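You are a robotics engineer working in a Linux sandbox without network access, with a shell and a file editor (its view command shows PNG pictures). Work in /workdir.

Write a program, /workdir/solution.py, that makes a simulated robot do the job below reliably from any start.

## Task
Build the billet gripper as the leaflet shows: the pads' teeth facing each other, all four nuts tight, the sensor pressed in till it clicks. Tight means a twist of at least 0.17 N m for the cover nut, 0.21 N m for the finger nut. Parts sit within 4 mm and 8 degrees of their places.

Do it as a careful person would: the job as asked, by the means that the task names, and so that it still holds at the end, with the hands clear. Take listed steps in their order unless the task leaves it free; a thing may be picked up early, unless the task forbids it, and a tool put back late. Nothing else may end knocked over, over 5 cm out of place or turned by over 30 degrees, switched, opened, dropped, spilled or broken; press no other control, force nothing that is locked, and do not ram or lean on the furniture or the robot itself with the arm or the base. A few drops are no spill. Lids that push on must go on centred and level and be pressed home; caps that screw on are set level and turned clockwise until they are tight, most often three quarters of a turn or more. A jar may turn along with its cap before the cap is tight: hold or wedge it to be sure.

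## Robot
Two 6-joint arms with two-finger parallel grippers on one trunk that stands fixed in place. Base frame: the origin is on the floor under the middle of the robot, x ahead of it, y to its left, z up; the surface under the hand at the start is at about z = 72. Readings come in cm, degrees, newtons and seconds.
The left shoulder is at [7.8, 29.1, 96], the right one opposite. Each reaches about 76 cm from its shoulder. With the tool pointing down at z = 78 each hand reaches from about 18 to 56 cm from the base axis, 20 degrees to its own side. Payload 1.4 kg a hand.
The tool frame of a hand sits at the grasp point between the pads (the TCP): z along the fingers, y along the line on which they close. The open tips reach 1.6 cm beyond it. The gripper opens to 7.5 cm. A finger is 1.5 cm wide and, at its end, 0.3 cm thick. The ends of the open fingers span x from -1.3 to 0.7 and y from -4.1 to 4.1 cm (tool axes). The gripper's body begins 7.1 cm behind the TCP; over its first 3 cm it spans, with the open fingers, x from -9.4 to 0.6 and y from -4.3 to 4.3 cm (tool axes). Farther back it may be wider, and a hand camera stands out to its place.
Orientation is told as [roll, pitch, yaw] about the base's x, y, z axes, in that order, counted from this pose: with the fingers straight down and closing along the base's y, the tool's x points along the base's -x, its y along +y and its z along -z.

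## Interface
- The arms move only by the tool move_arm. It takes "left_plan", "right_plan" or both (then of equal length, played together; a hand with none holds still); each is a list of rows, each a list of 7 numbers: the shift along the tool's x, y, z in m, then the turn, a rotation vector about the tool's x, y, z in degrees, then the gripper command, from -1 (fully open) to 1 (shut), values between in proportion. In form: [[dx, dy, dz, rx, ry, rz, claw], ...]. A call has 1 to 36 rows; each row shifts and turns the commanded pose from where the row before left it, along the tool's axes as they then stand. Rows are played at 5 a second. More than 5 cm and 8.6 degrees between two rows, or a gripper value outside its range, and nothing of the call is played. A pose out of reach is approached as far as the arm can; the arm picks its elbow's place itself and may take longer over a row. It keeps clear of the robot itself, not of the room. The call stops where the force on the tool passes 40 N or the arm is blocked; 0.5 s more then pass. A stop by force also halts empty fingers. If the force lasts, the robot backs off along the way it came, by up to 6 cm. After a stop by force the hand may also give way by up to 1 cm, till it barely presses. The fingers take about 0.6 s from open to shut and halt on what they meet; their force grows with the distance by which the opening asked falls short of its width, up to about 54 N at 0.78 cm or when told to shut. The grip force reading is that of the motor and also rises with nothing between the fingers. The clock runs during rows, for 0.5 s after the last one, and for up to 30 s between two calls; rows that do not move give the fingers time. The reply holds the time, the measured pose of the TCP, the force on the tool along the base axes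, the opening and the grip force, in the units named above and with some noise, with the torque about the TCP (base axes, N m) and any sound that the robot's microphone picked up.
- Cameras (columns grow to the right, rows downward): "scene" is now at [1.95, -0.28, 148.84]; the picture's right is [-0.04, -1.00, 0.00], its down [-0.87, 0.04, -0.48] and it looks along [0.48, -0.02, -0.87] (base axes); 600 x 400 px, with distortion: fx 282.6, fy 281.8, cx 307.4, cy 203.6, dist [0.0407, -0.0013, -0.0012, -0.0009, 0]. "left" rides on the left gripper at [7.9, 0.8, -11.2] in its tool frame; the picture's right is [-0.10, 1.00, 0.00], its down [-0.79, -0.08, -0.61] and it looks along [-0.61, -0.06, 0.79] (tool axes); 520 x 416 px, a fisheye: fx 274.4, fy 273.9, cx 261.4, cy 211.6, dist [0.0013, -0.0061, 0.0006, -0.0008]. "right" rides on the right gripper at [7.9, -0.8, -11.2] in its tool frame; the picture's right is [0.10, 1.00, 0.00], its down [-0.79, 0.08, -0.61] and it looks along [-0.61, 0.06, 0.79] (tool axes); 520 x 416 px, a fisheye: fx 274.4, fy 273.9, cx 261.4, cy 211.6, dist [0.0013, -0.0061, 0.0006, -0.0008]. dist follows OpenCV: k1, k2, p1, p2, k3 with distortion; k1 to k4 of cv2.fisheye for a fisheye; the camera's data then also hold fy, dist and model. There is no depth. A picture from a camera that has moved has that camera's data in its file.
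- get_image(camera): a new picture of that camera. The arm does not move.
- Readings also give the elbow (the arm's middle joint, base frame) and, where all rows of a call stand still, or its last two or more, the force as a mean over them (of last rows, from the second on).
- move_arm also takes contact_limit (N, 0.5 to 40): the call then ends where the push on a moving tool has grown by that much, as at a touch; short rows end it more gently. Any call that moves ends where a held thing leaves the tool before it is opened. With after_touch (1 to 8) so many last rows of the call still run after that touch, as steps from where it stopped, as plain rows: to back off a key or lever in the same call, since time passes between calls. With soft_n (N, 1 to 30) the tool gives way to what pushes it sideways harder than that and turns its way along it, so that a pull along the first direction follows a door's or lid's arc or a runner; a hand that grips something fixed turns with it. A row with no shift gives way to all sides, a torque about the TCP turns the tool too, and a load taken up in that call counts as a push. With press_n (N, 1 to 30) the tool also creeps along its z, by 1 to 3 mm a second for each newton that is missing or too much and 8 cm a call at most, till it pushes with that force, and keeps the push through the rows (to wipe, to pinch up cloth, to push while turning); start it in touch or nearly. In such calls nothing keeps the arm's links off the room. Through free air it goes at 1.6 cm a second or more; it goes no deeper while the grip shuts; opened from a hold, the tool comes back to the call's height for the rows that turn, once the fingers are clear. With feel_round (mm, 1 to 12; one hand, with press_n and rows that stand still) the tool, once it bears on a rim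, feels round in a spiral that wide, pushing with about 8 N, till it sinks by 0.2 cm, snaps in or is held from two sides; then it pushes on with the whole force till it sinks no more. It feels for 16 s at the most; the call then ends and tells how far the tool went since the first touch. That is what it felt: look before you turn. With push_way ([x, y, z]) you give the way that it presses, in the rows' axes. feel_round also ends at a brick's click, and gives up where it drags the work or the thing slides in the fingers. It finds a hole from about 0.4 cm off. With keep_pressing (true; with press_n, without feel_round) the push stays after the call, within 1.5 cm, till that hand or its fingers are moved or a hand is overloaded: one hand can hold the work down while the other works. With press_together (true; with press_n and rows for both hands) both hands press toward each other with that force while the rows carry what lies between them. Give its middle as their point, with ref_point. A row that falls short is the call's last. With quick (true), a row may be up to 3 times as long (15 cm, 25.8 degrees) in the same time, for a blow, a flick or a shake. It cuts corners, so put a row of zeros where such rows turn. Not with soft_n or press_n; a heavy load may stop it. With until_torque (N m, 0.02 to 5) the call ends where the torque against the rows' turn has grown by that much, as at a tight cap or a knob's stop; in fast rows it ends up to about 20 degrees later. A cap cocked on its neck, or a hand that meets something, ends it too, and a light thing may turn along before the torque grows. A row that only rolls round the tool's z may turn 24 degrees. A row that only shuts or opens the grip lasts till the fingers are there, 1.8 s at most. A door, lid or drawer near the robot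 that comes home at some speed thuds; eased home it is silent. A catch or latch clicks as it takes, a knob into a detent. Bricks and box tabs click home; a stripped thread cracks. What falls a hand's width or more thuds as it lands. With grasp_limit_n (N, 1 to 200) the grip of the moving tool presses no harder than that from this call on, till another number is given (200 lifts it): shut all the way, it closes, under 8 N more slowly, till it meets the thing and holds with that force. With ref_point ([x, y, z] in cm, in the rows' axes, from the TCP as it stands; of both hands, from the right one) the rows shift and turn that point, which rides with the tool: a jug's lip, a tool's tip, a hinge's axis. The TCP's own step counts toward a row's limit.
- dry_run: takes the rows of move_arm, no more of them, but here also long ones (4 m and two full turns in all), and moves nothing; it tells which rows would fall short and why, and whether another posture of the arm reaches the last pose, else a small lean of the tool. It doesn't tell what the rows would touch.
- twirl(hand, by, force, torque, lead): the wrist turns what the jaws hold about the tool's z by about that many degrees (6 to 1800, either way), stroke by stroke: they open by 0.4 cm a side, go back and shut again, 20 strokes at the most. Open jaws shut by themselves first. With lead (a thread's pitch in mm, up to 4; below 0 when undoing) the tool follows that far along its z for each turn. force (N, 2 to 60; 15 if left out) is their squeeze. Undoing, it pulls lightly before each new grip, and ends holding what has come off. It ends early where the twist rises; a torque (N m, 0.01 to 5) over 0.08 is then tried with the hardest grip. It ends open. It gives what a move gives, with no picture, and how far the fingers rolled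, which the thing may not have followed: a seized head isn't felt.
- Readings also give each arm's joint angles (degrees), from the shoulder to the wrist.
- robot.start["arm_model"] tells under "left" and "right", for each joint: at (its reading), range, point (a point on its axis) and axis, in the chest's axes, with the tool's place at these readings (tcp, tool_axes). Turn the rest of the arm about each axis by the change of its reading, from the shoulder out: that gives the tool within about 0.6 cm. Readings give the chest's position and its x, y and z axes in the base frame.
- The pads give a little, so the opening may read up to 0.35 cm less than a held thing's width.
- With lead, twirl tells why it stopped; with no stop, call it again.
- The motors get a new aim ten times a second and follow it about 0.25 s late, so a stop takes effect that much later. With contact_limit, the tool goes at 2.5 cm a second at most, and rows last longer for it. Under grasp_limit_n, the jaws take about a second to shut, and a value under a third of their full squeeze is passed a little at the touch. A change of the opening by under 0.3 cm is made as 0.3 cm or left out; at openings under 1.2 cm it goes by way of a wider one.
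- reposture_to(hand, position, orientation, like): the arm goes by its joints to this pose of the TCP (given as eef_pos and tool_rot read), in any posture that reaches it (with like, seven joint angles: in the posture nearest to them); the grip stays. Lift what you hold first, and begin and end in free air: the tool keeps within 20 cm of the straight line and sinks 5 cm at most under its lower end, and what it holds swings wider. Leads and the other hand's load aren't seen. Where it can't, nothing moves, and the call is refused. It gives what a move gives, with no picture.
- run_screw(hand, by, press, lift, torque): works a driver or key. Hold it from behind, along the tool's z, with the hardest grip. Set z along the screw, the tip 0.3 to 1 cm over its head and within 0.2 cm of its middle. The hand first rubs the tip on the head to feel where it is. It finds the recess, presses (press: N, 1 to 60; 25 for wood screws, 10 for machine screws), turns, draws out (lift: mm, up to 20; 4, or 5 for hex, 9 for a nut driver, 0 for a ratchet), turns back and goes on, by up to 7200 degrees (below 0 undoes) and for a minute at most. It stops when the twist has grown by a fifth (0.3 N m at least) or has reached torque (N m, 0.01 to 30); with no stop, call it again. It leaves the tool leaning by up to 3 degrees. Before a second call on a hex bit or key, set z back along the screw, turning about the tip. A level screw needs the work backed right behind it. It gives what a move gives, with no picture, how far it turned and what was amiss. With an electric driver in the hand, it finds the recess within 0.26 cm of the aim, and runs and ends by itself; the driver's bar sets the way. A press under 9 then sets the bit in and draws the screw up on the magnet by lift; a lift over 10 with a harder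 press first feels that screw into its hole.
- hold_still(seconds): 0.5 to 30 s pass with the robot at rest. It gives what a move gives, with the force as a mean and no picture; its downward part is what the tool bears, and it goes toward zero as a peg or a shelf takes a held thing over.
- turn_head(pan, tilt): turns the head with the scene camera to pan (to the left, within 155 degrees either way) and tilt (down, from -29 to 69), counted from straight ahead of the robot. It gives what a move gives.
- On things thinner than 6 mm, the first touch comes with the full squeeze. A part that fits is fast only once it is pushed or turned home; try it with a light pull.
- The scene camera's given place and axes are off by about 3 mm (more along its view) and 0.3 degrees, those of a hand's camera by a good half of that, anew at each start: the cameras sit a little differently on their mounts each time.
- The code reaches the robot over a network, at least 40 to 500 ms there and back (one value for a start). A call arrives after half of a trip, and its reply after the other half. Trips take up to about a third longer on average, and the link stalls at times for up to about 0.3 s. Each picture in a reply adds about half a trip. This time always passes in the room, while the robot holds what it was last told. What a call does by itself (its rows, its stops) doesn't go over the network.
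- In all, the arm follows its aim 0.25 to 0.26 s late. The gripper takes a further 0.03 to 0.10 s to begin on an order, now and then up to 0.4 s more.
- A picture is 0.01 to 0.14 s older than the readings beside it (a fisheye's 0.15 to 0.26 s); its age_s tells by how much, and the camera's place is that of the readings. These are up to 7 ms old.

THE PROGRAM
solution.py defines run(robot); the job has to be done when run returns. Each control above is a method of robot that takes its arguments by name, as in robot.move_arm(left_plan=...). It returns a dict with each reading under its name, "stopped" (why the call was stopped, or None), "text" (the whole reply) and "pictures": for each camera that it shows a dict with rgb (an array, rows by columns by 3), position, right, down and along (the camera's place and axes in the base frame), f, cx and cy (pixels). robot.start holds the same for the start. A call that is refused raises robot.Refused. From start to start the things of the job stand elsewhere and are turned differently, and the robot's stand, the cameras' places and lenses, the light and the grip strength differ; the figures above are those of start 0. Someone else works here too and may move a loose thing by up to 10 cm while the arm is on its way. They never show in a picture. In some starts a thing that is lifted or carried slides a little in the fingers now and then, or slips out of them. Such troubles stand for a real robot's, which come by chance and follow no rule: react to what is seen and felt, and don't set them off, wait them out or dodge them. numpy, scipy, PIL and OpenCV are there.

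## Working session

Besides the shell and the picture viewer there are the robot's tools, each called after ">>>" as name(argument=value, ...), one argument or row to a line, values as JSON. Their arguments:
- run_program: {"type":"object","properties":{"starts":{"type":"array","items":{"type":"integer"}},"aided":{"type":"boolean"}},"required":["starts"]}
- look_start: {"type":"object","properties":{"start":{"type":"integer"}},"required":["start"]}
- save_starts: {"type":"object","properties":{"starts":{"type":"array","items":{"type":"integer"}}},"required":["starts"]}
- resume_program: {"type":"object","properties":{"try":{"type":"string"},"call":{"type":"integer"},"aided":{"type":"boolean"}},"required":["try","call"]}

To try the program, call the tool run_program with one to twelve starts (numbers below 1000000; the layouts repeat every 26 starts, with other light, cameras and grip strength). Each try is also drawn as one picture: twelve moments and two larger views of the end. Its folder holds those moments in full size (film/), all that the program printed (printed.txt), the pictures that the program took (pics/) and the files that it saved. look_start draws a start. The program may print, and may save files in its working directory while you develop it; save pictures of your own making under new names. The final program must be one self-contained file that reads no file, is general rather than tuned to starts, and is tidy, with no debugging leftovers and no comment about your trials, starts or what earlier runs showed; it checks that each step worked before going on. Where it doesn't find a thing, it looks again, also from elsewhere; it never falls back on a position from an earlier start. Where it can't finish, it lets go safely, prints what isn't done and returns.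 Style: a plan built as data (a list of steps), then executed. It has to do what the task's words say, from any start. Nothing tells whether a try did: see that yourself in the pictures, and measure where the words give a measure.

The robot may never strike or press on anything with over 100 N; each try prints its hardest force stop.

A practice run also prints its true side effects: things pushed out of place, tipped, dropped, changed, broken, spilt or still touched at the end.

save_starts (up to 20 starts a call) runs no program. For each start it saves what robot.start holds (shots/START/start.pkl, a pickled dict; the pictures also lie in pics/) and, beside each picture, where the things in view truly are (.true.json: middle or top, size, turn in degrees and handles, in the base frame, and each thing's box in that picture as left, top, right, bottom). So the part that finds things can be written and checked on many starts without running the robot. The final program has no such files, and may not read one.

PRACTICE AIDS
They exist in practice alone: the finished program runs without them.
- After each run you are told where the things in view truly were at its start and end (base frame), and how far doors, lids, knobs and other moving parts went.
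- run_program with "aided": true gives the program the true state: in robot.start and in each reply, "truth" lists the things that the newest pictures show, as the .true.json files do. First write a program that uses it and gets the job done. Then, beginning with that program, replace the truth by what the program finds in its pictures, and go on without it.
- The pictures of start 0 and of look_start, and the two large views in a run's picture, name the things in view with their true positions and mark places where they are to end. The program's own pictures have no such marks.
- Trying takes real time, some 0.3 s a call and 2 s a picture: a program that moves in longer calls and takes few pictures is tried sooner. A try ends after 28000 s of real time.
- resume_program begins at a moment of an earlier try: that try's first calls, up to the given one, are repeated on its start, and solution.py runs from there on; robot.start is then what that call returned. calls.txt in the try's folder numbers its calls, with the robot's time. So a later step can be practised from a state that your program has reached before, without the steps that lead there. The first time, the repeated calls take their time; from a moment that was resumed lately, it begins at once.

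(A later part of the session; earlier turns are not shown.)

```bash
cd /workdir && cat src/3_pictures.py
```

```text
# ---------------------------------------------------------------- pictures

class Picture:
    """One camera picture. Poses that its methods take are in the camera's frame."""

    def __init__(self, data):
        u, _, v = np.linalg.svd(np.array([data['right'], data['down'], data['along']], float).T)
        self.told = pose(data['position'], u @ v)
        self.focal = np.array([data['f'], data.get('fy', data['f'])])
        self.centre = np.array([data['cx'], data['cy']])
        self.dist, self.fisheye = np.array(data['dist'], float), data['model'] == 'fisheye'
        self.rgb = np.asarray(data['rgb'])[..., :3].astype(np.float32)
        self.light = cv2.GaussianBlur(128 * (self.rgb / 128) ** 1.8, (0, 0), 0.6)
        self.screens = []

    def project(self, points):
        k = self.dist
        if self.fisheye:
            r = np.hypot(points[..., 0], points[..., 1])
            t = np.arctan2(r, points[..., 2])
            bent = t * np.polyval([*k[3::-1], 1], t * t)
            return self.centre + self.focal * points[..., :2] * (bent / np.maximum(r, 1e-9))[..., None]
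        x, y = np.moveaxis(points[..., :2] / np.maximum(points[..., 2:], 1e-3), -1, 0)
        r = np.minimum(x * x + y * y, 9)
        radial = np.polyval([k[4], k[1], k[0], 1], r)
        return self.centre + self.focal * np.stack([x * radial + 2 * k[2] * x * y + k[3] * (r + 2 * x * x),
                                                    y * radial + 2 * k[3] * x * y + k[2] * (r + 2 * y * y)], -1)

    def shows(self, points, without=None):
        """Which points lie in the picture, with nothing known in front of them."""
        pixels = self.project(points)
        seen = ((pixels > 3) & (pixels < np.array(self.rgb.shape[1::-1]) - 4)).all(1) & (points[:, 2] > 1)
        if self.fisheye:
            seen &= np.linalg.norm(pixels - self.centre, axis=1) < 272
        for owner, shape, T, grow in self.screens:
            if owner is None or owner is not without:
                back = inverse(T)
                seen[seen] = ~shape.hides(apply(back, points[seen]), back[:3, 3], grow)
        return seen

    @staticmethod
    def read(image, pixels):
        pixels = pixels.astype(np.float32)
        return cv2.remap(image, pixels[..., 0], pixels[..., 1], cv2.INTER_LINEAR, borderMode=cv2.BORDER_REPLICATE)

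    def outline(self, shape, T, owner=None):
        """The visible edge points of a shape, their pixels, their normals and their weights."""
        eye = inverse(T)[:3, 3]
        points, tangents = shape.edges(eye)
        seen = ~shape.hides(points, eye)
        view = eye - shape.points
        seen[:len(view)] &= (view * shape.faces[:, :3]).sum(1) * (view * shape.faces[:, 3:]).sum(1) <= 0
        seen[seen] = self.shows(apply(T, points[seen]), owner)
        points, tangents = points[seen], tangents[seen]
        pixels = self.project(apply(T, points))
        along = (self.project(apply(T, points + 0.01 * tangents)) - pixels) * 100
        length = np.maximum(np.linalg.norm(along, axis=1), 1e-9)
        return points, pixels, np.c_[-along[:, 1], along[:, 0]] / length[:, None], np.minimum(length * shape.step / 3, 1)

    def crossings(self, pixels, normals, reach):
        """Offsets and strengths of the picture's edges along each normal."""
        steps = np.arange(-reach - 0.5, reach + 0.75, 0.5)
        spots = pixels[:, None] + steps[None, :, None] * normals[:, None]
        side = np.c_[normals[:, 1], -normals[:, 0]][:, None]
        left, middle, right = (self.read(self.light, spots + k * side) for k in (-1, 0, 1))
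        profile = (left + middle + right) / 3
        level = cv2.blur(profile.mean(2), (13, 1))[:, 1:-1] + 30

        def contrast(change):
            grey = change.mean(2, keepdims=True)
            return np.sqrt(grey[..., 0] ** 2 + 2 * ((change - grey) ** 2).sum(2)) / level

        g = np.maximum(contrast(profile[:, 2:] - profile[:, :-2]) - 0.35 * contrast((right - left)[:, 1:-1]), 0)
        a, b, c = g[:, :-2], g[:, 1:-1], g[:, 2:]
        offsets = steps[2:-2] + 0.25 * np.clip((a - c) / np.minimum(a - 2 * b + c, -1e-9), -1, 1)
        return offsets, np.where((b >= a) & (b > c) & (b > 0.012), b * b / (b * b + 0.04 ** 2), 0)

    def motion(self, T, points, pixels):
        """How the pixels move for each small twist of the shape."""
        return np.stack([self.project(apply(T @ twist(e * 1e-4), points)) - pixels for e in np.eye(6)], -1) * 1e4

    def fit(self, shape, expected, doubt, start=None, owner=None, widths=(2.5, 1.5, 1, 0.7, 0.7)):
        """Draws the shape's edges onto the picture's; gives the pose, what the picture tells and how well it fits."""
        T, prior = expected if start is None else start, np.linalg.inv(doubt)
        for width in widths:
            points, pixels, normals, weights = self.outline(shape, T, owner)
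            if weights.sum() < 3:
                return Fit(T, np.zeros((6, 6)), 0.0, 0.0)
            offsets, strengths = self.crossings(pixels, normals, np.ceil(2.5 * width + 1))
            J = np.einsum('nij,ni->nj', self.motion(T, points, pixels), normals)
            away, step = untwist(inverse(expected) @ T), np.zeros(6)
            for _ in range(4):
                pull = strengths * np.exp(-0.5 * ((offsets - (J @ step)[:, None]) / width) ** 2)
                total = pull.sum(1)
                target = (pull * offsets).sum(1) / np.maximum(total, 1e-9)
                support = weights * total / (total + 0.25)
                told = J.T @ (J * support[:, None]) / width ** 2
                step = np.linalg.solve(told + prior, J.T @ (support * target) / width ** 2 - prior @ away)
            T = T @ twist(step)
        return Fit(T, told, support.sum() / weights.sum(), weights.sum())

    def slide(self, shape, T, reach, owner=None):
        """Swings the shape about the camera to where its edges match best, within so many pixels."""
        points, pixels, normals, weights = self.outline(shape, T, owner)
        if weights.sum() < 3:
            return T
        grey = self.light.mean(2, keepdims=True)
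        layers = np.concatenate([grey, 1.41 * (self.light - grey)], 2)
        gx, gy = (cv2.Sobel(layers, cv2.CV_32F, *order) / (8 * (grey + 30)) for order in ((1, 0), (0, 1)))
        xx, xy, yy = (gx * gx).sum(2), (gx * gy).sum(2), (gy * gy).sum(2)
        grain = cv2.GaussianBlur(np.stack([xx - yy, 2 * xy], -1) / (xx + yy + 0.035 ** 2)[..., None], (0, 0), 1.5)
        grain = np.pad(grain, ((reach, reach), (reach, reach), (0, 0)))
        cells = np.round(pixels[:, ::-1]).astype(int)
        low, high = cells.min(0), cells.max(0) + 1
        stencil = np.zeros((*(high - low), 2), np.float32)
        nx, ny = normals.T
        np.add.at(stencil, tuple((cells - low).T), np.c_[nx * nx - ny * ny, 2 * nx * ny] * weights[:, None])
        match = cv2.matchTemplate(grain[low[0]:high[0] + 2 * reach, low[1]:high[1] + 2 * reach], stencil, cv2.TM_CCORR)
        centre = apply(T, points.mean(0))[None]
        swing = np.linalg.pinv(self.motion(np.eye(4), centre, self.project(centre))[0, :, 3:])
        return twist(np.r_[0, 0, 0, swing @ (np.array(cv2.minMaxLoc(match)[3]) - reach)]) @ T


Fit = namedtuple('Fit', 'pose told quality amount')
Find = namedtuple('Find', 'score kind pose')

CELL = 0.25
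CORNER, EXTENT = np.array([-15.0, -95.0]), np.array([480, 760])


def cells(points, size=CELL):
    return (np.asarray(points)[..., :2] - CORNER) / size


def places(low=(0, 0), high=EXTENT):
    """The points of the table's plane that a range of cells stands for."""
    i, j = np.meshgrid(np.arange(low[0], high[0]), np.arange(low[1], high[1]), indexing='ij')
    return np.stack([CORNER[0] + i * CELL, CORNER[1] + j * CELL, np.full(i.shape, TABLE)], -1)


def fill(image, spots, value):
    cv2.fillConvexPoly(image, cv2.convexHull(np.round(spots[:, ::-1] * 16).astype(np.int32)), value, shift=4)


def disc(radius):
    return cv2.getStructuringElement(cv2.MORPH_ELLIPSE, (2 * radius + 1, 2 * radius + 1))


class TopView:
    """A picture laid flat on the table's plane and sorted into colours, judged against the table's own."""

    def __init__(self, picture, camera, bare=None, centre=None, radius=None):
        self.picture, self.camera = picture, camera
        self.low, high = np.zeros(2, int), EXTENT
        if centre is not None:
            self.low, high = (np.clip(cells(centre) + k * radius / CELL, 0, EXTENT).astype(int) for k in (-1, 1))
        self.window = np.s_[self.low[0]:high[0], self.low[1]:high[1]]
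        self.places = places(self.low, high)
        points = apply(inverse(camera), self.places)
        coarse = points[::2, ::2]
        seen = picture.shows(coarse.reshape(-1, 3)).reshape(coarse.shape[:2]).repeat(2, 0).repeat(2, 1)
        self.seen = seen[:points.shape[0], :points.shape[1]].astype(np.float32)
        logs = np.log(picture.read(cv2.GaussianBlur(picture.rgb, (0, 0), 0.7), picture.project(points)) + 4)
        tone = np.stack([logs[..., 0] - logs[..., 1], logs[..., 1] - logs[..., 2], logs.mean(2)], -1)
        self.colours = self.sort(tone - self.table_tone(tone, None if bare is None else bare[self.window]))

    def table_tone(self, tone, bare):
        """The bare table's colour at each place: known from before, or the commonest warm one in the middle."""
        seen = self.seen > 0
        if bare is not None and (seen & bare).sum() > 200:
            usual = np.median(tone[seen & bare], axis=0)
        else:
            rays = self.places - self.camera[:3, 3]
            middle = rays @ self.camera[:3, 2] > 0.9 * np.linalg.norm(rays, axis=2)
            warm = tone[seen & middle & (tone[..., 0] > -0.08) & (tone[..., 1] > 0.08) & (tone[..., 2] > 3.9)]
            warm = warm[::1 + len(warm) // 600] if len(warm) else tone[0]
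            usual = warm[np.argmax((np.abs(warm[:, None] - warm) < [0.03, 0.03, 0.15]).all(2).sum(1))]
        local = usual
        for _ in range(2):
            plain = (seen & (np.abs(tone - local) < [0.06, 0.06, 0.25]).all(2)).astype(np.float32)[..., None]
            sums = cv2.blur(cv2.blur(np.concatenate([tone * plain, plain], 2), (61, 61)), (61, 61))
            local = (sums[..., :3] + 0.02 * usual) / (sums[..., 3:] + 0.02)
        return local

    def sort(self, tone):
        red, warm, light = np.moveaxis(tone, -1, 0)
        neutral = ramp(warm, -0.07, -0.13) * ramp(warm, -0.42, -0.3) * ramp(red, -0.26, -0.18)
        dull = ramp(warm, 0.3, 0.15) * ramp(warm, -0.5, -0.35) * ramp(red, -0.35, -0.2)
        colours = dict(
            table=ramp(np.abs(red), 0.12, 0.06) * ramp(np.abs(warm), 0.13, 0.07) * ramp(light, 0.35, 0.2)
            * ramp(light, -0.9, -0.6),
            yellow=ramp(warm, 0.15, 0.35) * ramp(0.5 * warm - red, -0.04, 0.04) * ramp(red, -0.15, -0.05),
            orange=ramp(red, 0.1, 0.25) * ramp(red - 0.4 * warm, 0, 0.08),
            green=ramp(red, -0.2, -0.4) * ramp(warm, -0.1, 0.02),
            blue=ramp(warm, -0.3, -0.45),
            grey=neutral * ramp(light, -0.9, -0.65),
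            metal=neutral,
            dark=dull * ramp(light, -0.4, -0.7),
            white=ramp(light, 0.15, 0.3) * dull,
            teal=ramp(red, -0.14, -0.2) * ramp(warm, -0.06, -0.12) * ramp(warm, -0.38, -0.3) * ramp(light, -0.3, -0.5))
        return {name: (layer * self.seen).astype(np.float32) for name, layer in colours.items()}

    def shadow(self, points):
        """The cells in which the camera sees these points."""
        eye = self.camera[:3, 3]
        return cells(eye + (points - eye) * ((eye[2] - TABLE) / np.maximum(eye[2] - points[:, 2:], 2))) - self.low

    def cut(self, layer, low, high):
        inner, outer = np.clip(low, 0, layer.shape), np.clip(high, 0, layer.shape)
        piece = np.zeros(high - low, np.float32)
        if (outer > inner).all():
            (a, b), (c, d) = inner - low, outer - low
            piece[a:c, b:d] = layer[inner[0]:outer[0], inner[1]:outer[1]]
        return piece

    def match(self, kind, T, reach):
        """Shifts a thing over the table to where the colours fit it best."""
        eye = self.camera[:3, 3]
        whole = self.shadow(apply(T, kind.shape.corners()))
        low, high = np.floor(whole.min(0)).astype(int) - 5, np.ceil(whole.max(0)).astype(int) + 6
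        if (high - low).max() > 200:
            return Find(-1.0, kind, T)
        names = [None] + list(self.colours)
        paint = np.zeros(high - low, np.uint8)
        for solid in sorted(kind.shape.solids, key=lambda s: -np.linalg.norm(apply(T, s.corners.mean(0)) - eye)):
            for corners, colour in [(solid.corners, solid.colour)] + (solid.marks if T[2, 2] > 0.5 else []):
                fill(paint, self.shadow(apply(T, corners)) - low, 1 + names.index(colour))
        body = (paint > 0).astype(np.uint8)
        rim = cv2.dilate(body, disc(4)) > cv2.dilate(body, disc(1))
        paint[cv2.erode(body, disc(1)) == 0] = 0

        def total(layer, mask):
            return cv2.matchTemplate(self.cut(layer, low - reach, high + reach), mask.astype(np.float32), cv2.TM_CCORR)

        inside = paint > 1
        hits = sum(total(self.colours[names[k - 1]], paint == k) for k in np.unique(paint[inside]))
        around = 0.6 * total(self.colours[kind.colour], rim) + 0.4 * total(self.seen - self.colours['table'], rim)
        score = hits / (0.6 * total(self.seen, inside) + 0.4 * max(inside.sum(), 1)) \
            - (around + 0.3) / (total(self.seen, rim) + 1)
        near = score >= score.max() - 0.015
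        near &= np.hypot(*(np.indices(score.shape).T - np.unravel_index(score.argmax(), score.shape)).T) < 3
        move = (np.argwhere(near).mean(0) - reach) * CELL * (1 - kind.size[2] / 2 / (eye[2] - TABLE))
        return Find(float(score.max()), kind, shift(*move) @ T)

    def seeds(self, kind, allowed, count):
        """Places on the table at which a patch of the thing's colour stands out."""
        width = np.sort(kind.size[:2])[0] / CELL / 3
        layer = self.colours[kind.colour]
        if kind is HOUSING:
            layer = cv2.GaussianBlur(layer, (0, 0), width)
        blob = cv2.GaussianBlur(layer, (0, 0), width) - cv2.GaussianBlur(layer, (0, 0), 3 * width)
        peaks = (blob >= cv2.dilate(blob, disc(int(2 + kind.size[:2].max())))) & (blob > (0.02 if kind is HOUSING else 0.12))
        spots = np.argwhere(peaks & allowed)
        eye = self.camera[:3, 3]
        nearer = 1 - min(kind.size[2], kind.rests[0][2, 3] + kind.size[2]) * 0.4 / (eye[2] - TABLE)
        return [np.r_[(eye + (self.places[i, j] - eye) * nearer)[:2], TABLE]
                for i, j in spots[np.argsort(-blob[tuple(spots.T)])[:count]]]

    def locate(self, kind, seed, rest):
        """The best pose near a seed, by colour first and by edges then."""
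        period, span = kind.period(rest), np.ptp(apply(rest, kind.shape.corners()), axis=0)[:2].max()
        headings = range(0, period, 10 if span > 8 else 15) if period else [0]
        if kind is HOUSING:
            headings = np.arctan2(seed[1], seed[0]) / RAD + np.arange(-80, 81, 10)
        finds = [self.match(kind, pose(seed) @ turn('z', a) @ rest, int(5 + span * 1.5)) for a in headings]
        scores = np.array([find.score for find in finds])
        peaks = np.flatnonzero((scores >= np.roll(scores, 1)) & (scores >= np.roll(scores, -1))
                               & (scores > max(0.15, scores.max() - 0.2)))
        results = []
        for k in peaks[np.argsort(-scores[peaks])][:4]:
            T = finds[k].pose
            centre = pose(apply(T, kind.middle))
            rough = max((self.match(kind, centre @ turn('z', a) @ inverse(centre) @ T, 3)
                         for a in ((0, -3, 3, -6, 6) if period else (0,))), key=lambda find: find.score)
            level = adjoint(pose(axes=rough.pose[:3, :3].T))
            loose = 0.15 if self.picture.fisheye else 0.02
            fit = self.picture.fit(kind.shape, inverse(self.camera) @ rough.pose,
                                   level @ spread(0.4, 0.4, loose, 5 * loose, 5 * loose, 8) @ level.T,
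                                   widths=(4, 2.5, 1.5, 1, 0.7) if self.picture.fisheye else (1, 0.7))
            results.append(Find((rough.score + fit.quality) / 2, kind, self.camera @ fit.pose))
        return results

    def find(self, kinds, allowed=None):
        """The things in view, best first, no two in one place."""
        allowed = self.seen > 0 if allowed is None else allowed[self.window]
        finds = [find for kind in kinds for seed in self.seeds(kind, allowed, 4 + 3 * kind.count)
                 for rest in kind.rests for find in self.locate(kind, seed, rest)]
        kept, taken = [], np.zeros(self.seen.shape, np.uint8)
        for find in sorted(finds, key=lambda find: -find.score):
            mask = np.zeros_like(taken)
            for solid in find.kind.shape.solids:
                fill(mask, self.shadow(apply(find.pose, solid.corners)), 1)
            mask &= self.colours[find.kind.colour] > 0.5
            if find.score > 0.3 and (mask & taken).sum() < 0.35 * mask.sum():
                kept.append(find)
                taken |= mask
        return kept
```

```bash
cd /workdir && cat src/4_state.py src/5_plan.py
```

```text
# ---------------------------------------------------------------- what is known

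class Thing:
    """One thing. While a hand holds it, its pose is counted in that hand's tool frame."""

    def __init__(self, kind, T, slot):
        self.kind, self.pose, self.slot = kind, T, slot
        self.holder, self.fitted, self.verified, self.score = None, False, False, 1.0

    def world(self):
        return self.pose if self.holder is None else self.holder.tool() @ self.pose

    def centre(self):
        return apply(self.world(), self.kind.middle)


class Knowledge:
    """A Kalman filter over the errors of the arms and cameras and the poses of the things."""

    # Per arm: joint offsets, sag under load, backlash, errors that pass with the posture, camera mount.
    OFFSET, SAG, PLAY, PASSING, MOUNT = (slice(k, k + 6) for k in range(0, 30, 6))
    ARM_SIGMAS = np.array([[1, 1, 1.5, 2, 2, 2], [0, 0.08, 0.08, 0.3, 0.3, 0.1], [0.2, 0.08, 0.08, 0.1, 0.1, 0.1],
                           [0.05, 0.04, 0.04, 0.08, 0.08, 0.08], [0.17, 0.17, 0.17, 0.003, 0.003, 0.003]])
    HEAD = slice(60, 66)
    SIZE = 66 + 6 * 24

    def __init__(self):
        self.errors, self.doubt, self.things = np.zeros(self.SIZE), np.zeros((self.SIZE, self.SIZE)), []
        self.doubt[:60, :60] = np.diag(np.tile(self.ARM_SIGMAS.ravel(), 2) ** 2)
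        self.head_moved()

    def redefine(self, slot, J, noise):
        """From now on the slot's error is J times the old errors, plus noise."""
        rows = J @ self.doubt
        self.doubt[slot], self.doubt[:, slot] = rows, rows.T
        self.doubt[slot, slot] = rows @ J.T + noise

    def pick(self, slot, factor=np.eye(6)):
        J = np.zeros((6, self.SIZE))
        J[:, slot] = factor
        return J

    def head_moved(self):
        self.errors[self.HEAD] = 0
        self.redefine(self.HEAD, np.zeros((6, self.SIZE)), spread(0.3, 0.3, 0.5, 0.3, 0.3, 0.3))

    def arm_moved(self, arm, change):
        slot = slice(arm.slot.start + self.PASSING.start, arm.slot.start + self.PASSING.stop)
        kept = np.exp(-np.abs(change) / 15 - np.abs(change).sum() / 90)
        self.errors[slot] *= kept
        self.redefine(slot, self.pick(slot, np.diag(kept)), np.diag((1 - kept ** 2) * self.ARM_SIGMAS[3] ** 2))

    def tool(self, arm):
        """The true tool pose, and its twist in the base frame for each error."""
        T, points, axes = chain(arm.side, arm.true_joints())
        J = np.zeros((6, self.SIZE))
        J[:, arm.slot][:, :24] = np.vstack([np.cross(points, axes).T, axes.T]) * RAD @ arm.error_terms()
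        return T, J

    def camera(self, arm, picture):
        if arm is None:
            T = picture.told @ twist(self.errors[self.HEAD])
            return T, self.pick(self.HEAD, adjoint(T))
        T, J = self.tool(arm)
        T = T @ arm.mount @ twist(self.errors[arm.slot][self.MOUNT])
        J[:, arm.slot][:, self.MOUNT] = adjoint(T)
        return T, J

    def frame(self, thing):
        T, J = (np.eye(4), 0) if thing.holder is None else self.tool(thing.holder)
        T = T @ thing.pose
        return T, J + self.pick(thing.slot, adjoint(T))

    def add(self, kind, T):
        used = {thing.slot.start for thing in self.things}
        start = next(k for k in range(self.HEAD.stop, self.SIZE, 6) if k not in used)
        self.things.append(Thing(kind, T, slice(start, start + 6)))
        return self.things[-1]

    def lay(self, thing, T, noise, support=None):
        """The thing stands at T, give or take the noise in level axes, on the same table as the support."""
        thing.holder, thing.pose = None, T
        level = adjoint(inverse(T) @ pose(apply(T, thing.kind.middle)))
        J = np.zeros((6, self.SIZE))
        if support is not None:
            J = adjoint(inverse(T)) @ self.frame(support)[1] if thing.fitted \
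                else self.pick(support.slot, level @ np.diag([0, 0, 1, 0, 0, 0]))
        self.redefine(thing.slot, J, level @ noise @ level.T)

    def hold(self, thing, arm, T, noise):
        """The thing is at T in the tool's frame, give or take the noise about the fingertips."""
        thing.holder, thing.pose = arm, T
        about = adjoint(inverse(T) @ shift(z=TIP))
        self.redefine(thing.slot, np.zeros((6, self.SIZE)), about @ noise @ about.T)

    def expect(self, arm, picture, thing):
        """Where the camera should see the thing, how that hangs on the errors, and how sure it is."""
        camera, camera_J = self.camera(arm, picture)
        T, J = self.frame(thing)
        H = adjoint(inverse(T)) @ (J - camera_J)
        seen = inverse(camera) @ T
        middle = apply(seen, thing.kind.middle)
        bias = spread(*[2e-4 * np.linalg.norm(middle)] * 3, *[1.5 / thing.kind.size.max()] * 3)
        bias[:3, :3] += np.outer(middle, middle) * (0.012 / thing.kind.size.max() ** 0.5) ** 2
        about = adjoint(inverse(seen) @ pose(middle))
        return seen, H, H @ self.doubt @ H.T + about @ bias @ about.T

    def learn(self, expected, H, doubt, fit):
        gain = self.doubt @ H.T @ np.linalg.inv(doubt)
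        change = gain @ untwist(inverse(expected) @ fit.pose)
        self.doubt -= gain @ (doubt - np.linalg.inv(np.linalg.inv(doubt) + fit.told)) @ gain.T
        self.doubt = (self.doubt + self.doubt.T) / 2
        self.errors[:self.HEAD.stop] += change[:self.HEAD.stop]
        for thing in self.things:
            thing.pose = thing.pose @ twist(change[thing.slot])


# ---------------------------------------------------------------- arms

TIP = 0.95
WIDEST = 7.5


def read_pose(place, angles):
    return pose(place, Rotation.from_euler('xyz', angles, degrees=True).as_matrix()) @ DOWN


class Arm:
    """One arm. It keeps track of the commanded joints, since the soft joints rest off their command."""

    def __init__(self, robot, name, knowledge):
        self.robot, self.name, self.side, self.knowledge = robot, name, SIDES[name], knowledge
        self.slot = slice(0, 30) if name == 'left' else slice(30, 60)
        self.q, self.load, self.claw, self.mount, self.parked = None, None, -1.0, None, False
        self.note(robot.start)
        self.command = self.q

    def note(self, reply):
        self.reply = reply
        self.told = read_pose(reply[self.name + '_eef_pos'], reply[self.name + '_tool_rot'])
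        q = joints(self.side, self.told)
        if not np.isfinite(q).all():
            q = np.delete(np.array(reply[self.name + '_joint angles'], float), 2)
        if self.q is not None:
            self.knowledge.arm_moved(self, q - self.q)
        self.q, self.opening = q, reply[self.name + '_opening']

    def error_terms(self, q=None):
        """How the joints' errors follow from the filter's, as the arm stands or at rest in another posture."""
        lag = self.command - self.q if q is None else np.zeros(6)
        load = gravity_load(self.side, self.q if q is None else q) - STIFFNESS * lag
        return np.hstack([np.eye(6), np.diag(load), np.diag(np.tanh(lag / 0.2)), np.eye(6)])

    def error(self, q=None):
        return self.error_terms(q) @ self.knowledge.errors[self.slot][:24]

    def true_joints(self):
        return self.q + self.error()

    def tool(self):
        return forward(self.side, self.true_joints())

    def reading_for(self, T):
        """The joint readings at which the tool truly has this pose."""
        q = joints(self.side, T)
        return q - self.error(q) if np.isfinite(q).all() else q

    def room_at(self, tools):
        return room(joints(self.side, tools) - self.knowledge.errors[self.slot][Knowledge.OFFSET])

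    def resync(self):
        """Makes the command known again after the robot has changed it, by setting it to the reading."""
        try:
            self.note(self.robot.reposture_to(hand=self.name, position=list(self.reply[self.name + '_eef_pos']),
                                              orientation=list(self.reply[self.name + '_tool_rot'])))
        except self.robot.Refused:
            pass
        self.command = self.q

    def play(self, *commands, pace=1.0, wait=0, **options):
        """Moves through joint commands in a straight line from each to the next; tells why it stopped, if it did."""
        poses = [forward(self.side, self.command)]
        for command in commands:
            command = np.clip(command, LOWEST, HIGHEST)
            _, _, axes = chain(self.side, command)
            change = command - self.command
            steps = 1
            while True:
                stretch = [forward(self.side, self.command + change * k / steps) for k in range(steps + 1)]
                worst = max(max(np.divide(gap(a, b), (4.5, 8.0))) for a, b in zip(stretch, stretch[1:])) / pace
                if worst <= 1:
                    break
                steps = int(steps * worst) + 1
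            poses += stretch[1:]
            self.command = command
        poses += poses[-1:] * wait
        rows = [[*map(float, untwist(inverse(a) @ b) / [100, 100, 100, RAD, RAD, RAD]), self.claw]
                for a, b in zip(poses, poses[1:])]
        for first in range(0, len(rows), 36):
            self.note(self.robot.move_arm(**{self.name + '_plan': rows[first:first + 36]}, **options))
            if self.reply['stopped']:
                why = self.reply['stopped']
                self.resync()
                return why
        return None

    def lead(self, goal, start=None):
        """The command that brings the readings to the goal against the joints' friction."""
        change = goal - (self.q if start is None else start)
        return goal + FRICTION * np.clip(change / 0.15, -1, 1)

    def set_jaws(self, opening, **options):
        self.claw = float(np.clip(1 - 2 * opening / WIDEST, -1, 1))
        return self.play(wait=4, **options)

    def miss(self, goal, point):
        """The shift of a point of the tool, and the turn, that are still needed to reach a tool pose."""
        tool = self.tool()
        return np.r_[apply(goal, point) - apply(tool, point), untwist(goal @ inverse(tool))[3:]]

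    def settle(self, goal, point=(0, 0, TIP), within=(0.08, 0.12, 1.0), tries=5):
        """Brings a point of the tool to its place, leaving the stiff large joints alone where the wrist will do."""
        scale = np.array([within[0], within[0], within[1], *[within[2] * RAD] * 3])
        for _ in range(tries):
            miss = self.miss(goal, point) / scale
            if np.abs(miss).max() < 1:
                return True
            J = jacobian(self.side, self.true_joints(), apply(self.tool(), point)) / scale[:, None]
            options = []
            for used in ([3, 4], [3, 4, 5], [1, 3, 4], [1, 3, 4, 5], [0, 1, 3, 4, 5], [1, 2, 3, 4, 5], range(6)):
                change = np.zeros(6)
                change[used] = np.linalg.lstsq(J[:, used], miss, rcond=None)[0]
                options.append((np.sum((miss - J @ change) ** 2) + 0.02 * np.sum(J[:, used] ** 2), change))
            change = min(options, key=lambda option: option[0])[1]
            moving = np.linalg.norm(J * change, axis=0) > 0.4
            if self.play(np.where(moving, self.q + change + FRICTION * np.sign(change), self.command), pace=0.4):
                return False
        return np.abs(self.miss(goal, point) / scale).max() < 1

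    def glide(self, goal, pace=0.5, **options):
        """Moves the tool along a straight line."""
        start = self.tool()
        way = np.r_[goal[:3, 3] - start[:3, 3], untwist(inverse(start) @ goal)[3:]]
        steps = 1 + int(max(np.divide(gap(start, goal), (4.0, 7.0))) / pace)
        readings = [self.q] + [self.reading_for(pose(way[:3] * k) @ start @ twist(np.r_[0, 0, 0, way[3:] * k]))
                               for k in np.arange(1, steps + 1) / steps]
        if not np.isfinite(readings).all():
            raise Trouble('a straight move is out of reach')
        return self.play(*(self.lead(b, a) for a, b in zip(readings, readings[1:])), **options)

    def links(self, q=None):
        """Points along the arm from the shoulder to the fingertips."""
        tool, points, _ = chain(self.side, self.true_joints() if q is None else q)
        return np.vstack([points[1:5], apply(tool, [(-4.4, 0, -8), (0, 0, 0), (7.9, 0, -11.2)])])

    def shape(self):
        """The arm above the gripper, coarsely, in the base frame."""
        s, cube = Shape(), np.vstack([square(-1, 1, -1, 1, -1), square(-1, 1, -1, 1, 1)])
        ends = self.links()
        for a, b, half in ((0, 1, 5), (1, 2, 5), (2, 3, 4), (3, 4, 3.5), (4, 6, 2)):
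            s.solid('dark', ends[a] + half * cube, ends[b] + half * cube)
        return s


# ---------------------------------------------------------------- obstacles and grasps

def hand_points():
    """Points on the hand as x, y, z and the side of the finger that carries them; those near the tips first."""
    tips, rest = [], []
    for a, b in zip(FINGER_OUTLINE, FINGER_OUTLINE[1:]):
        near = min(a[1], b[1]) >= -3
        for x, z, thick in np.linspace(a, b, 2 + int(np.hypot(*(b - a)[:2]) / (0.4 if near else 1.2)))[1:]:
            (tips if near else rest).extend((x, side * y, z, side) for side in (1, -1) for y in (0, thick))
    rest += [(x, y, -6.3, 0) for x in np.linspace(-9.4, 0.7, 7) for y in np.linspace(-5.2, 5.2, 7)]
    rest += [(x, y, -9.5, 0) for x in (-9.4, -4.4, 0.7) for y in (-5.2, 0, 5.2)]
    rest += [(x, y, z, 0) for z in (-12, -15, -18, -21) for x, y, _ in circle(-4.4, 0, 3.6, 0, 8)]
    rest += [(x, y, z, 0) for x, z in ((8.8, -10.5), (7, -11.9), (10.1, -12.3), (8.4, -13.6)) for y in (-1.7, 0, 1.7)]
    rest += [(x, 0, -11.6, 0) for x in (1.5, 3, 4.5, 6)]
    return np.array(tips + rest), len(tips)


HAND, TIP_POINTS = hand_points()
SHELF = Shape()
SHELF.solid('dark', square(-15, 14.5, -42, 42, 85), square(-15, 14.5, -42, 42, 92))


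class Obstacles:
    """A height map of what stands on the table, and the robot's own shelf above it."""

    CELL = 0.2

    def __init__(self, things, wall, level):
        self.heights = np.full((EXTENT * CELL / self.CELL).astype(int), level, np.float32)
        solids = [apply(thing.pose, solid.corners) for thing in things for solid in thing.kind.shape.solids]
        for corners in sorted(solids, key=lambda corners: corners[:, 2].max()):
            fill(self.heights, cells(corners, self.CELL), float(corners[:, 2].max()))
        for corners in wall:
            fill(self.heights, cells(corners, self.CELL), float(corners[:, 2].max()))
        self.grown = {}

    def above(self, points, margin):
        """How far each point is over whatever lies within the margin of it."""
        if margin not in self.grown:
            self.grown[margin] = cv2.dilate(self.heights, disc(round(margin / self.CELL)))
        i, j = np.moveaxis(np.clip(np.round(cells(points, self.CELL)).astype(int), 0, np.array(self.heights.shape) - 1), -1, 0)
        x, y, z = np.moveaxis(points, -1, 0)
        shelf = (x < 14.5 + margin) & (np.abs(y) < 42 + margin) & (z > 85 - margin) & (z < 92 + margin)
        return np.where(shelf, -9, z - self.grown[margin][i, j])

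    def clearance(self, tools, openings, margin=0.2, carried=np.zeros((0, 3))):
        """The least height of the hand, and of what it carries, over the obstacles, for each tool pose."""
        R, p = np.swapaxes(tools[:, :3, :3], 1, 2), tools[:, None, :3, 3]
        points = HAND[:, :3] @ R + p + HAND[:, 3:] * R[:, None, 1] * np.reshape(openings, (-1, 1, 1)) / 2
        least = np.minimum(self.above(points[:, :TIP_POINTS], margin).min(1),
                           self.above(points[:, TIP_POINTS:], margin + 0.6).min(1) - 0.3)
        return np.minimum(least, self.above(carried @ R + p, margin).min(1, initial=99))


# `tool` is the tool's pose in the thing's frame before the jaws shut, `held` the same afterwards.
Grasp = namedtuple('Grasp', 'tool held span grip')
Stop = namedtuple('Stop', 'thing tool opening')
Carry = namedtuple('Carry', 'cost arm grasp source target final')


def tilt_of(tools):
    return np.arctan2(-tools[..., 2, 0], -tools[..., 2, 2]) / RAD


def level(tools):
    """Whether the jaws close along the level, with the fingers leaning no more than the hand's shape allows."""
    return (np.abs(tools[..., 2, 1]) < 0.1) & (tilt_of(tools) > -41) & (tilt_of(tools) < 76)


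def grasps(kind):
    """All the ways to hold a thing that keep the fingertips off the table."""
    options = []
    flips = (0,) if len(kind.spins) > 1 and all(rest[2, 2] > 0.99 for rest in kind.rests) else (0, 180)
    for grip, flip, lean in product(kind.grips, flips, range(-180, 180, 5)):
        held = pose(grip.point) @ turn('z', grip.across) @ aim((0, 0, 0), flip, lean) @ shift(z=-TIP)
        for rest in kind.rests:
            if level(rest @ held):
                low = apply(rest @ held, HAND[:TIP_POINTS, :3])[:, 2].min()
                held = inverse(rest) @ shift(z=max(0.14 - low, 0)) @ rest @ held
                pivot = inverse(rest) @ pose(apply(rest, grip.point))
                span = (grip.width + 2.4 * np.sin(abs(grip.skew) * RAD)) / np.cos(grip.skew * RAD)
                options.append(Grasp(pivot @ turn('z', grip.skew) @ inverse(pivot) @ held, held, min(span, 5.9), grip))
                break
    return options


def posture_cost(arm, tools, lift):
    """How awkward these tool poses are for an arm; infinite where they, or the poses above them, are out of reach."""
    q = joints(arm.side, tools)
    left = np.minimum(arm.room_at(tools), arm.room_at(shift(z=lift) @ tools))
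    cost = ((tilt_of(tools) - 15) / 35) ** 2 + 2 * ramp(q[..., 2], 55, 20) ** 2 + ((q[..., 4] - 90) / 45) ** 2 \
        + (q[..., 5] / 130) ** 2 + 2 * ramp(left, 10, 2) ** 2
    return np.where(left > 2, cost, np.inf)


def site_costs(kind, sites, arm, options, obstacles, lift):
    """For each pose of the thing and each grasp: the cost, the best equivalent pose's turn, and the jaws' opening."""
    spins = np.array([turn('z', spin) for spin in (kind.spins if abs(sites[0][2, 2]) > 0.9 else (0,))])
    tools = np.array(sites)[:, None, None] @ spins @ np.array([grasp.tool for grasp in options])[:, None]
    cost, todo = np.full(tools.shape[:3], np.inf), level(tools)
    cost[todo] = posture_cost(arm, tools[todo], lift)
    if len(sites) > 1:
        cost[(cost > 4) | (cost > cost.min(2, keepdims=True))] = np.inf
    spans = np.broadcast_to(np.array([grasp.span for grasp in options])[:, None], cost.shape)
    openings, todo = np.zeros(cost.shape), np.isfinite(cost)
    todo[todo] = obstacles.clearance(shift(z=lift) @ tools[todo], spans[todo] + 1.6) > 0.1
    cost[~todo] = np.inf
    for slack, margin, extra in ((1.6, 0.6, 0), (1.6, 0.2, 0.4), (0.9, 0.2, 1.2)):
        free = todo.copy()
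        free[todo] = obstacles.clearance(tools[todo], spans[todo] + slack, margin) > 0.05
        cost[free] += extra
        openings[free] = spans[free] + slack
        todo &= ~free
    cost[todo] = np.inf
    best = cost.argmin(2)[..., None]
    return (np.take_along_axis(cost, best, 2)[..., 0] + [grasp.grip.cost / 2 for grasp in options],
            spins[best[..., 0]], np.take_along_axis(openings, best, 2)[..., 0])


def plan_carry(kind, source, seat, rise, relays, arms, obstacles, favourite=None):
    """The first carry of the cheapest way to the seat, straight or by setting the thing down in between."""
    options = grasps(kind)
    after = [grasp._replace(tool=grasp.held, span=grasp.grip.width) for grasp in options]
    starts = [site_costs(kind, [source], arm, options, obstacles, 2.5) for arm in arms]
    ends = [site_costs(kind, [seat], arm, after, obstacles, rise + 0.3) for arm in arms]
    direct = np.array([2 * end[0][0] for end in ends]) + [np.inf if grasp.grip.short is None else 0 for grasp in options]
    onward, via = direct, np.full(direct.shape, -1)
    if relays:
        stops = [site_costs(kind, relays, arm, after, obstacles, 3.0) for arm in arms]
        costs = np.array([stop[0] for stop in stops])
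        for _ in range(3):
            by_relay = costs + (costs + onward[:, None]).min((0, 2))[:, None] + 3
            via = np.where(by_relay.min(1) < direct, by_relay.argmin(1), -1)
            onward = np.minimum(direct, by_relay.min(1))
    total = np.array([start[0][0] - 0.7 * (arm is favourite) for start, arm in zip(starts, arms)]) + onward
    a, g = np.unravel_index(total.argmin(), total.shape)
    if not np.isfinite(total[a, g]):
        return None

    def stop(table, site, k, grasp):
        T = site @ table[1][k, g]
        return Stop(T, T @ grasp.tool, table[2][k, g])

    k = via[a, g]
    target = stop(ends[a], seat, 0, after[g]) if k < 0 else stop(stops[a], relays[k], k, after[g])
    return Carry(total[a, g], arms[a], options[g], stop(starts[a], source, 0, options[g]), target, k < 0)
```

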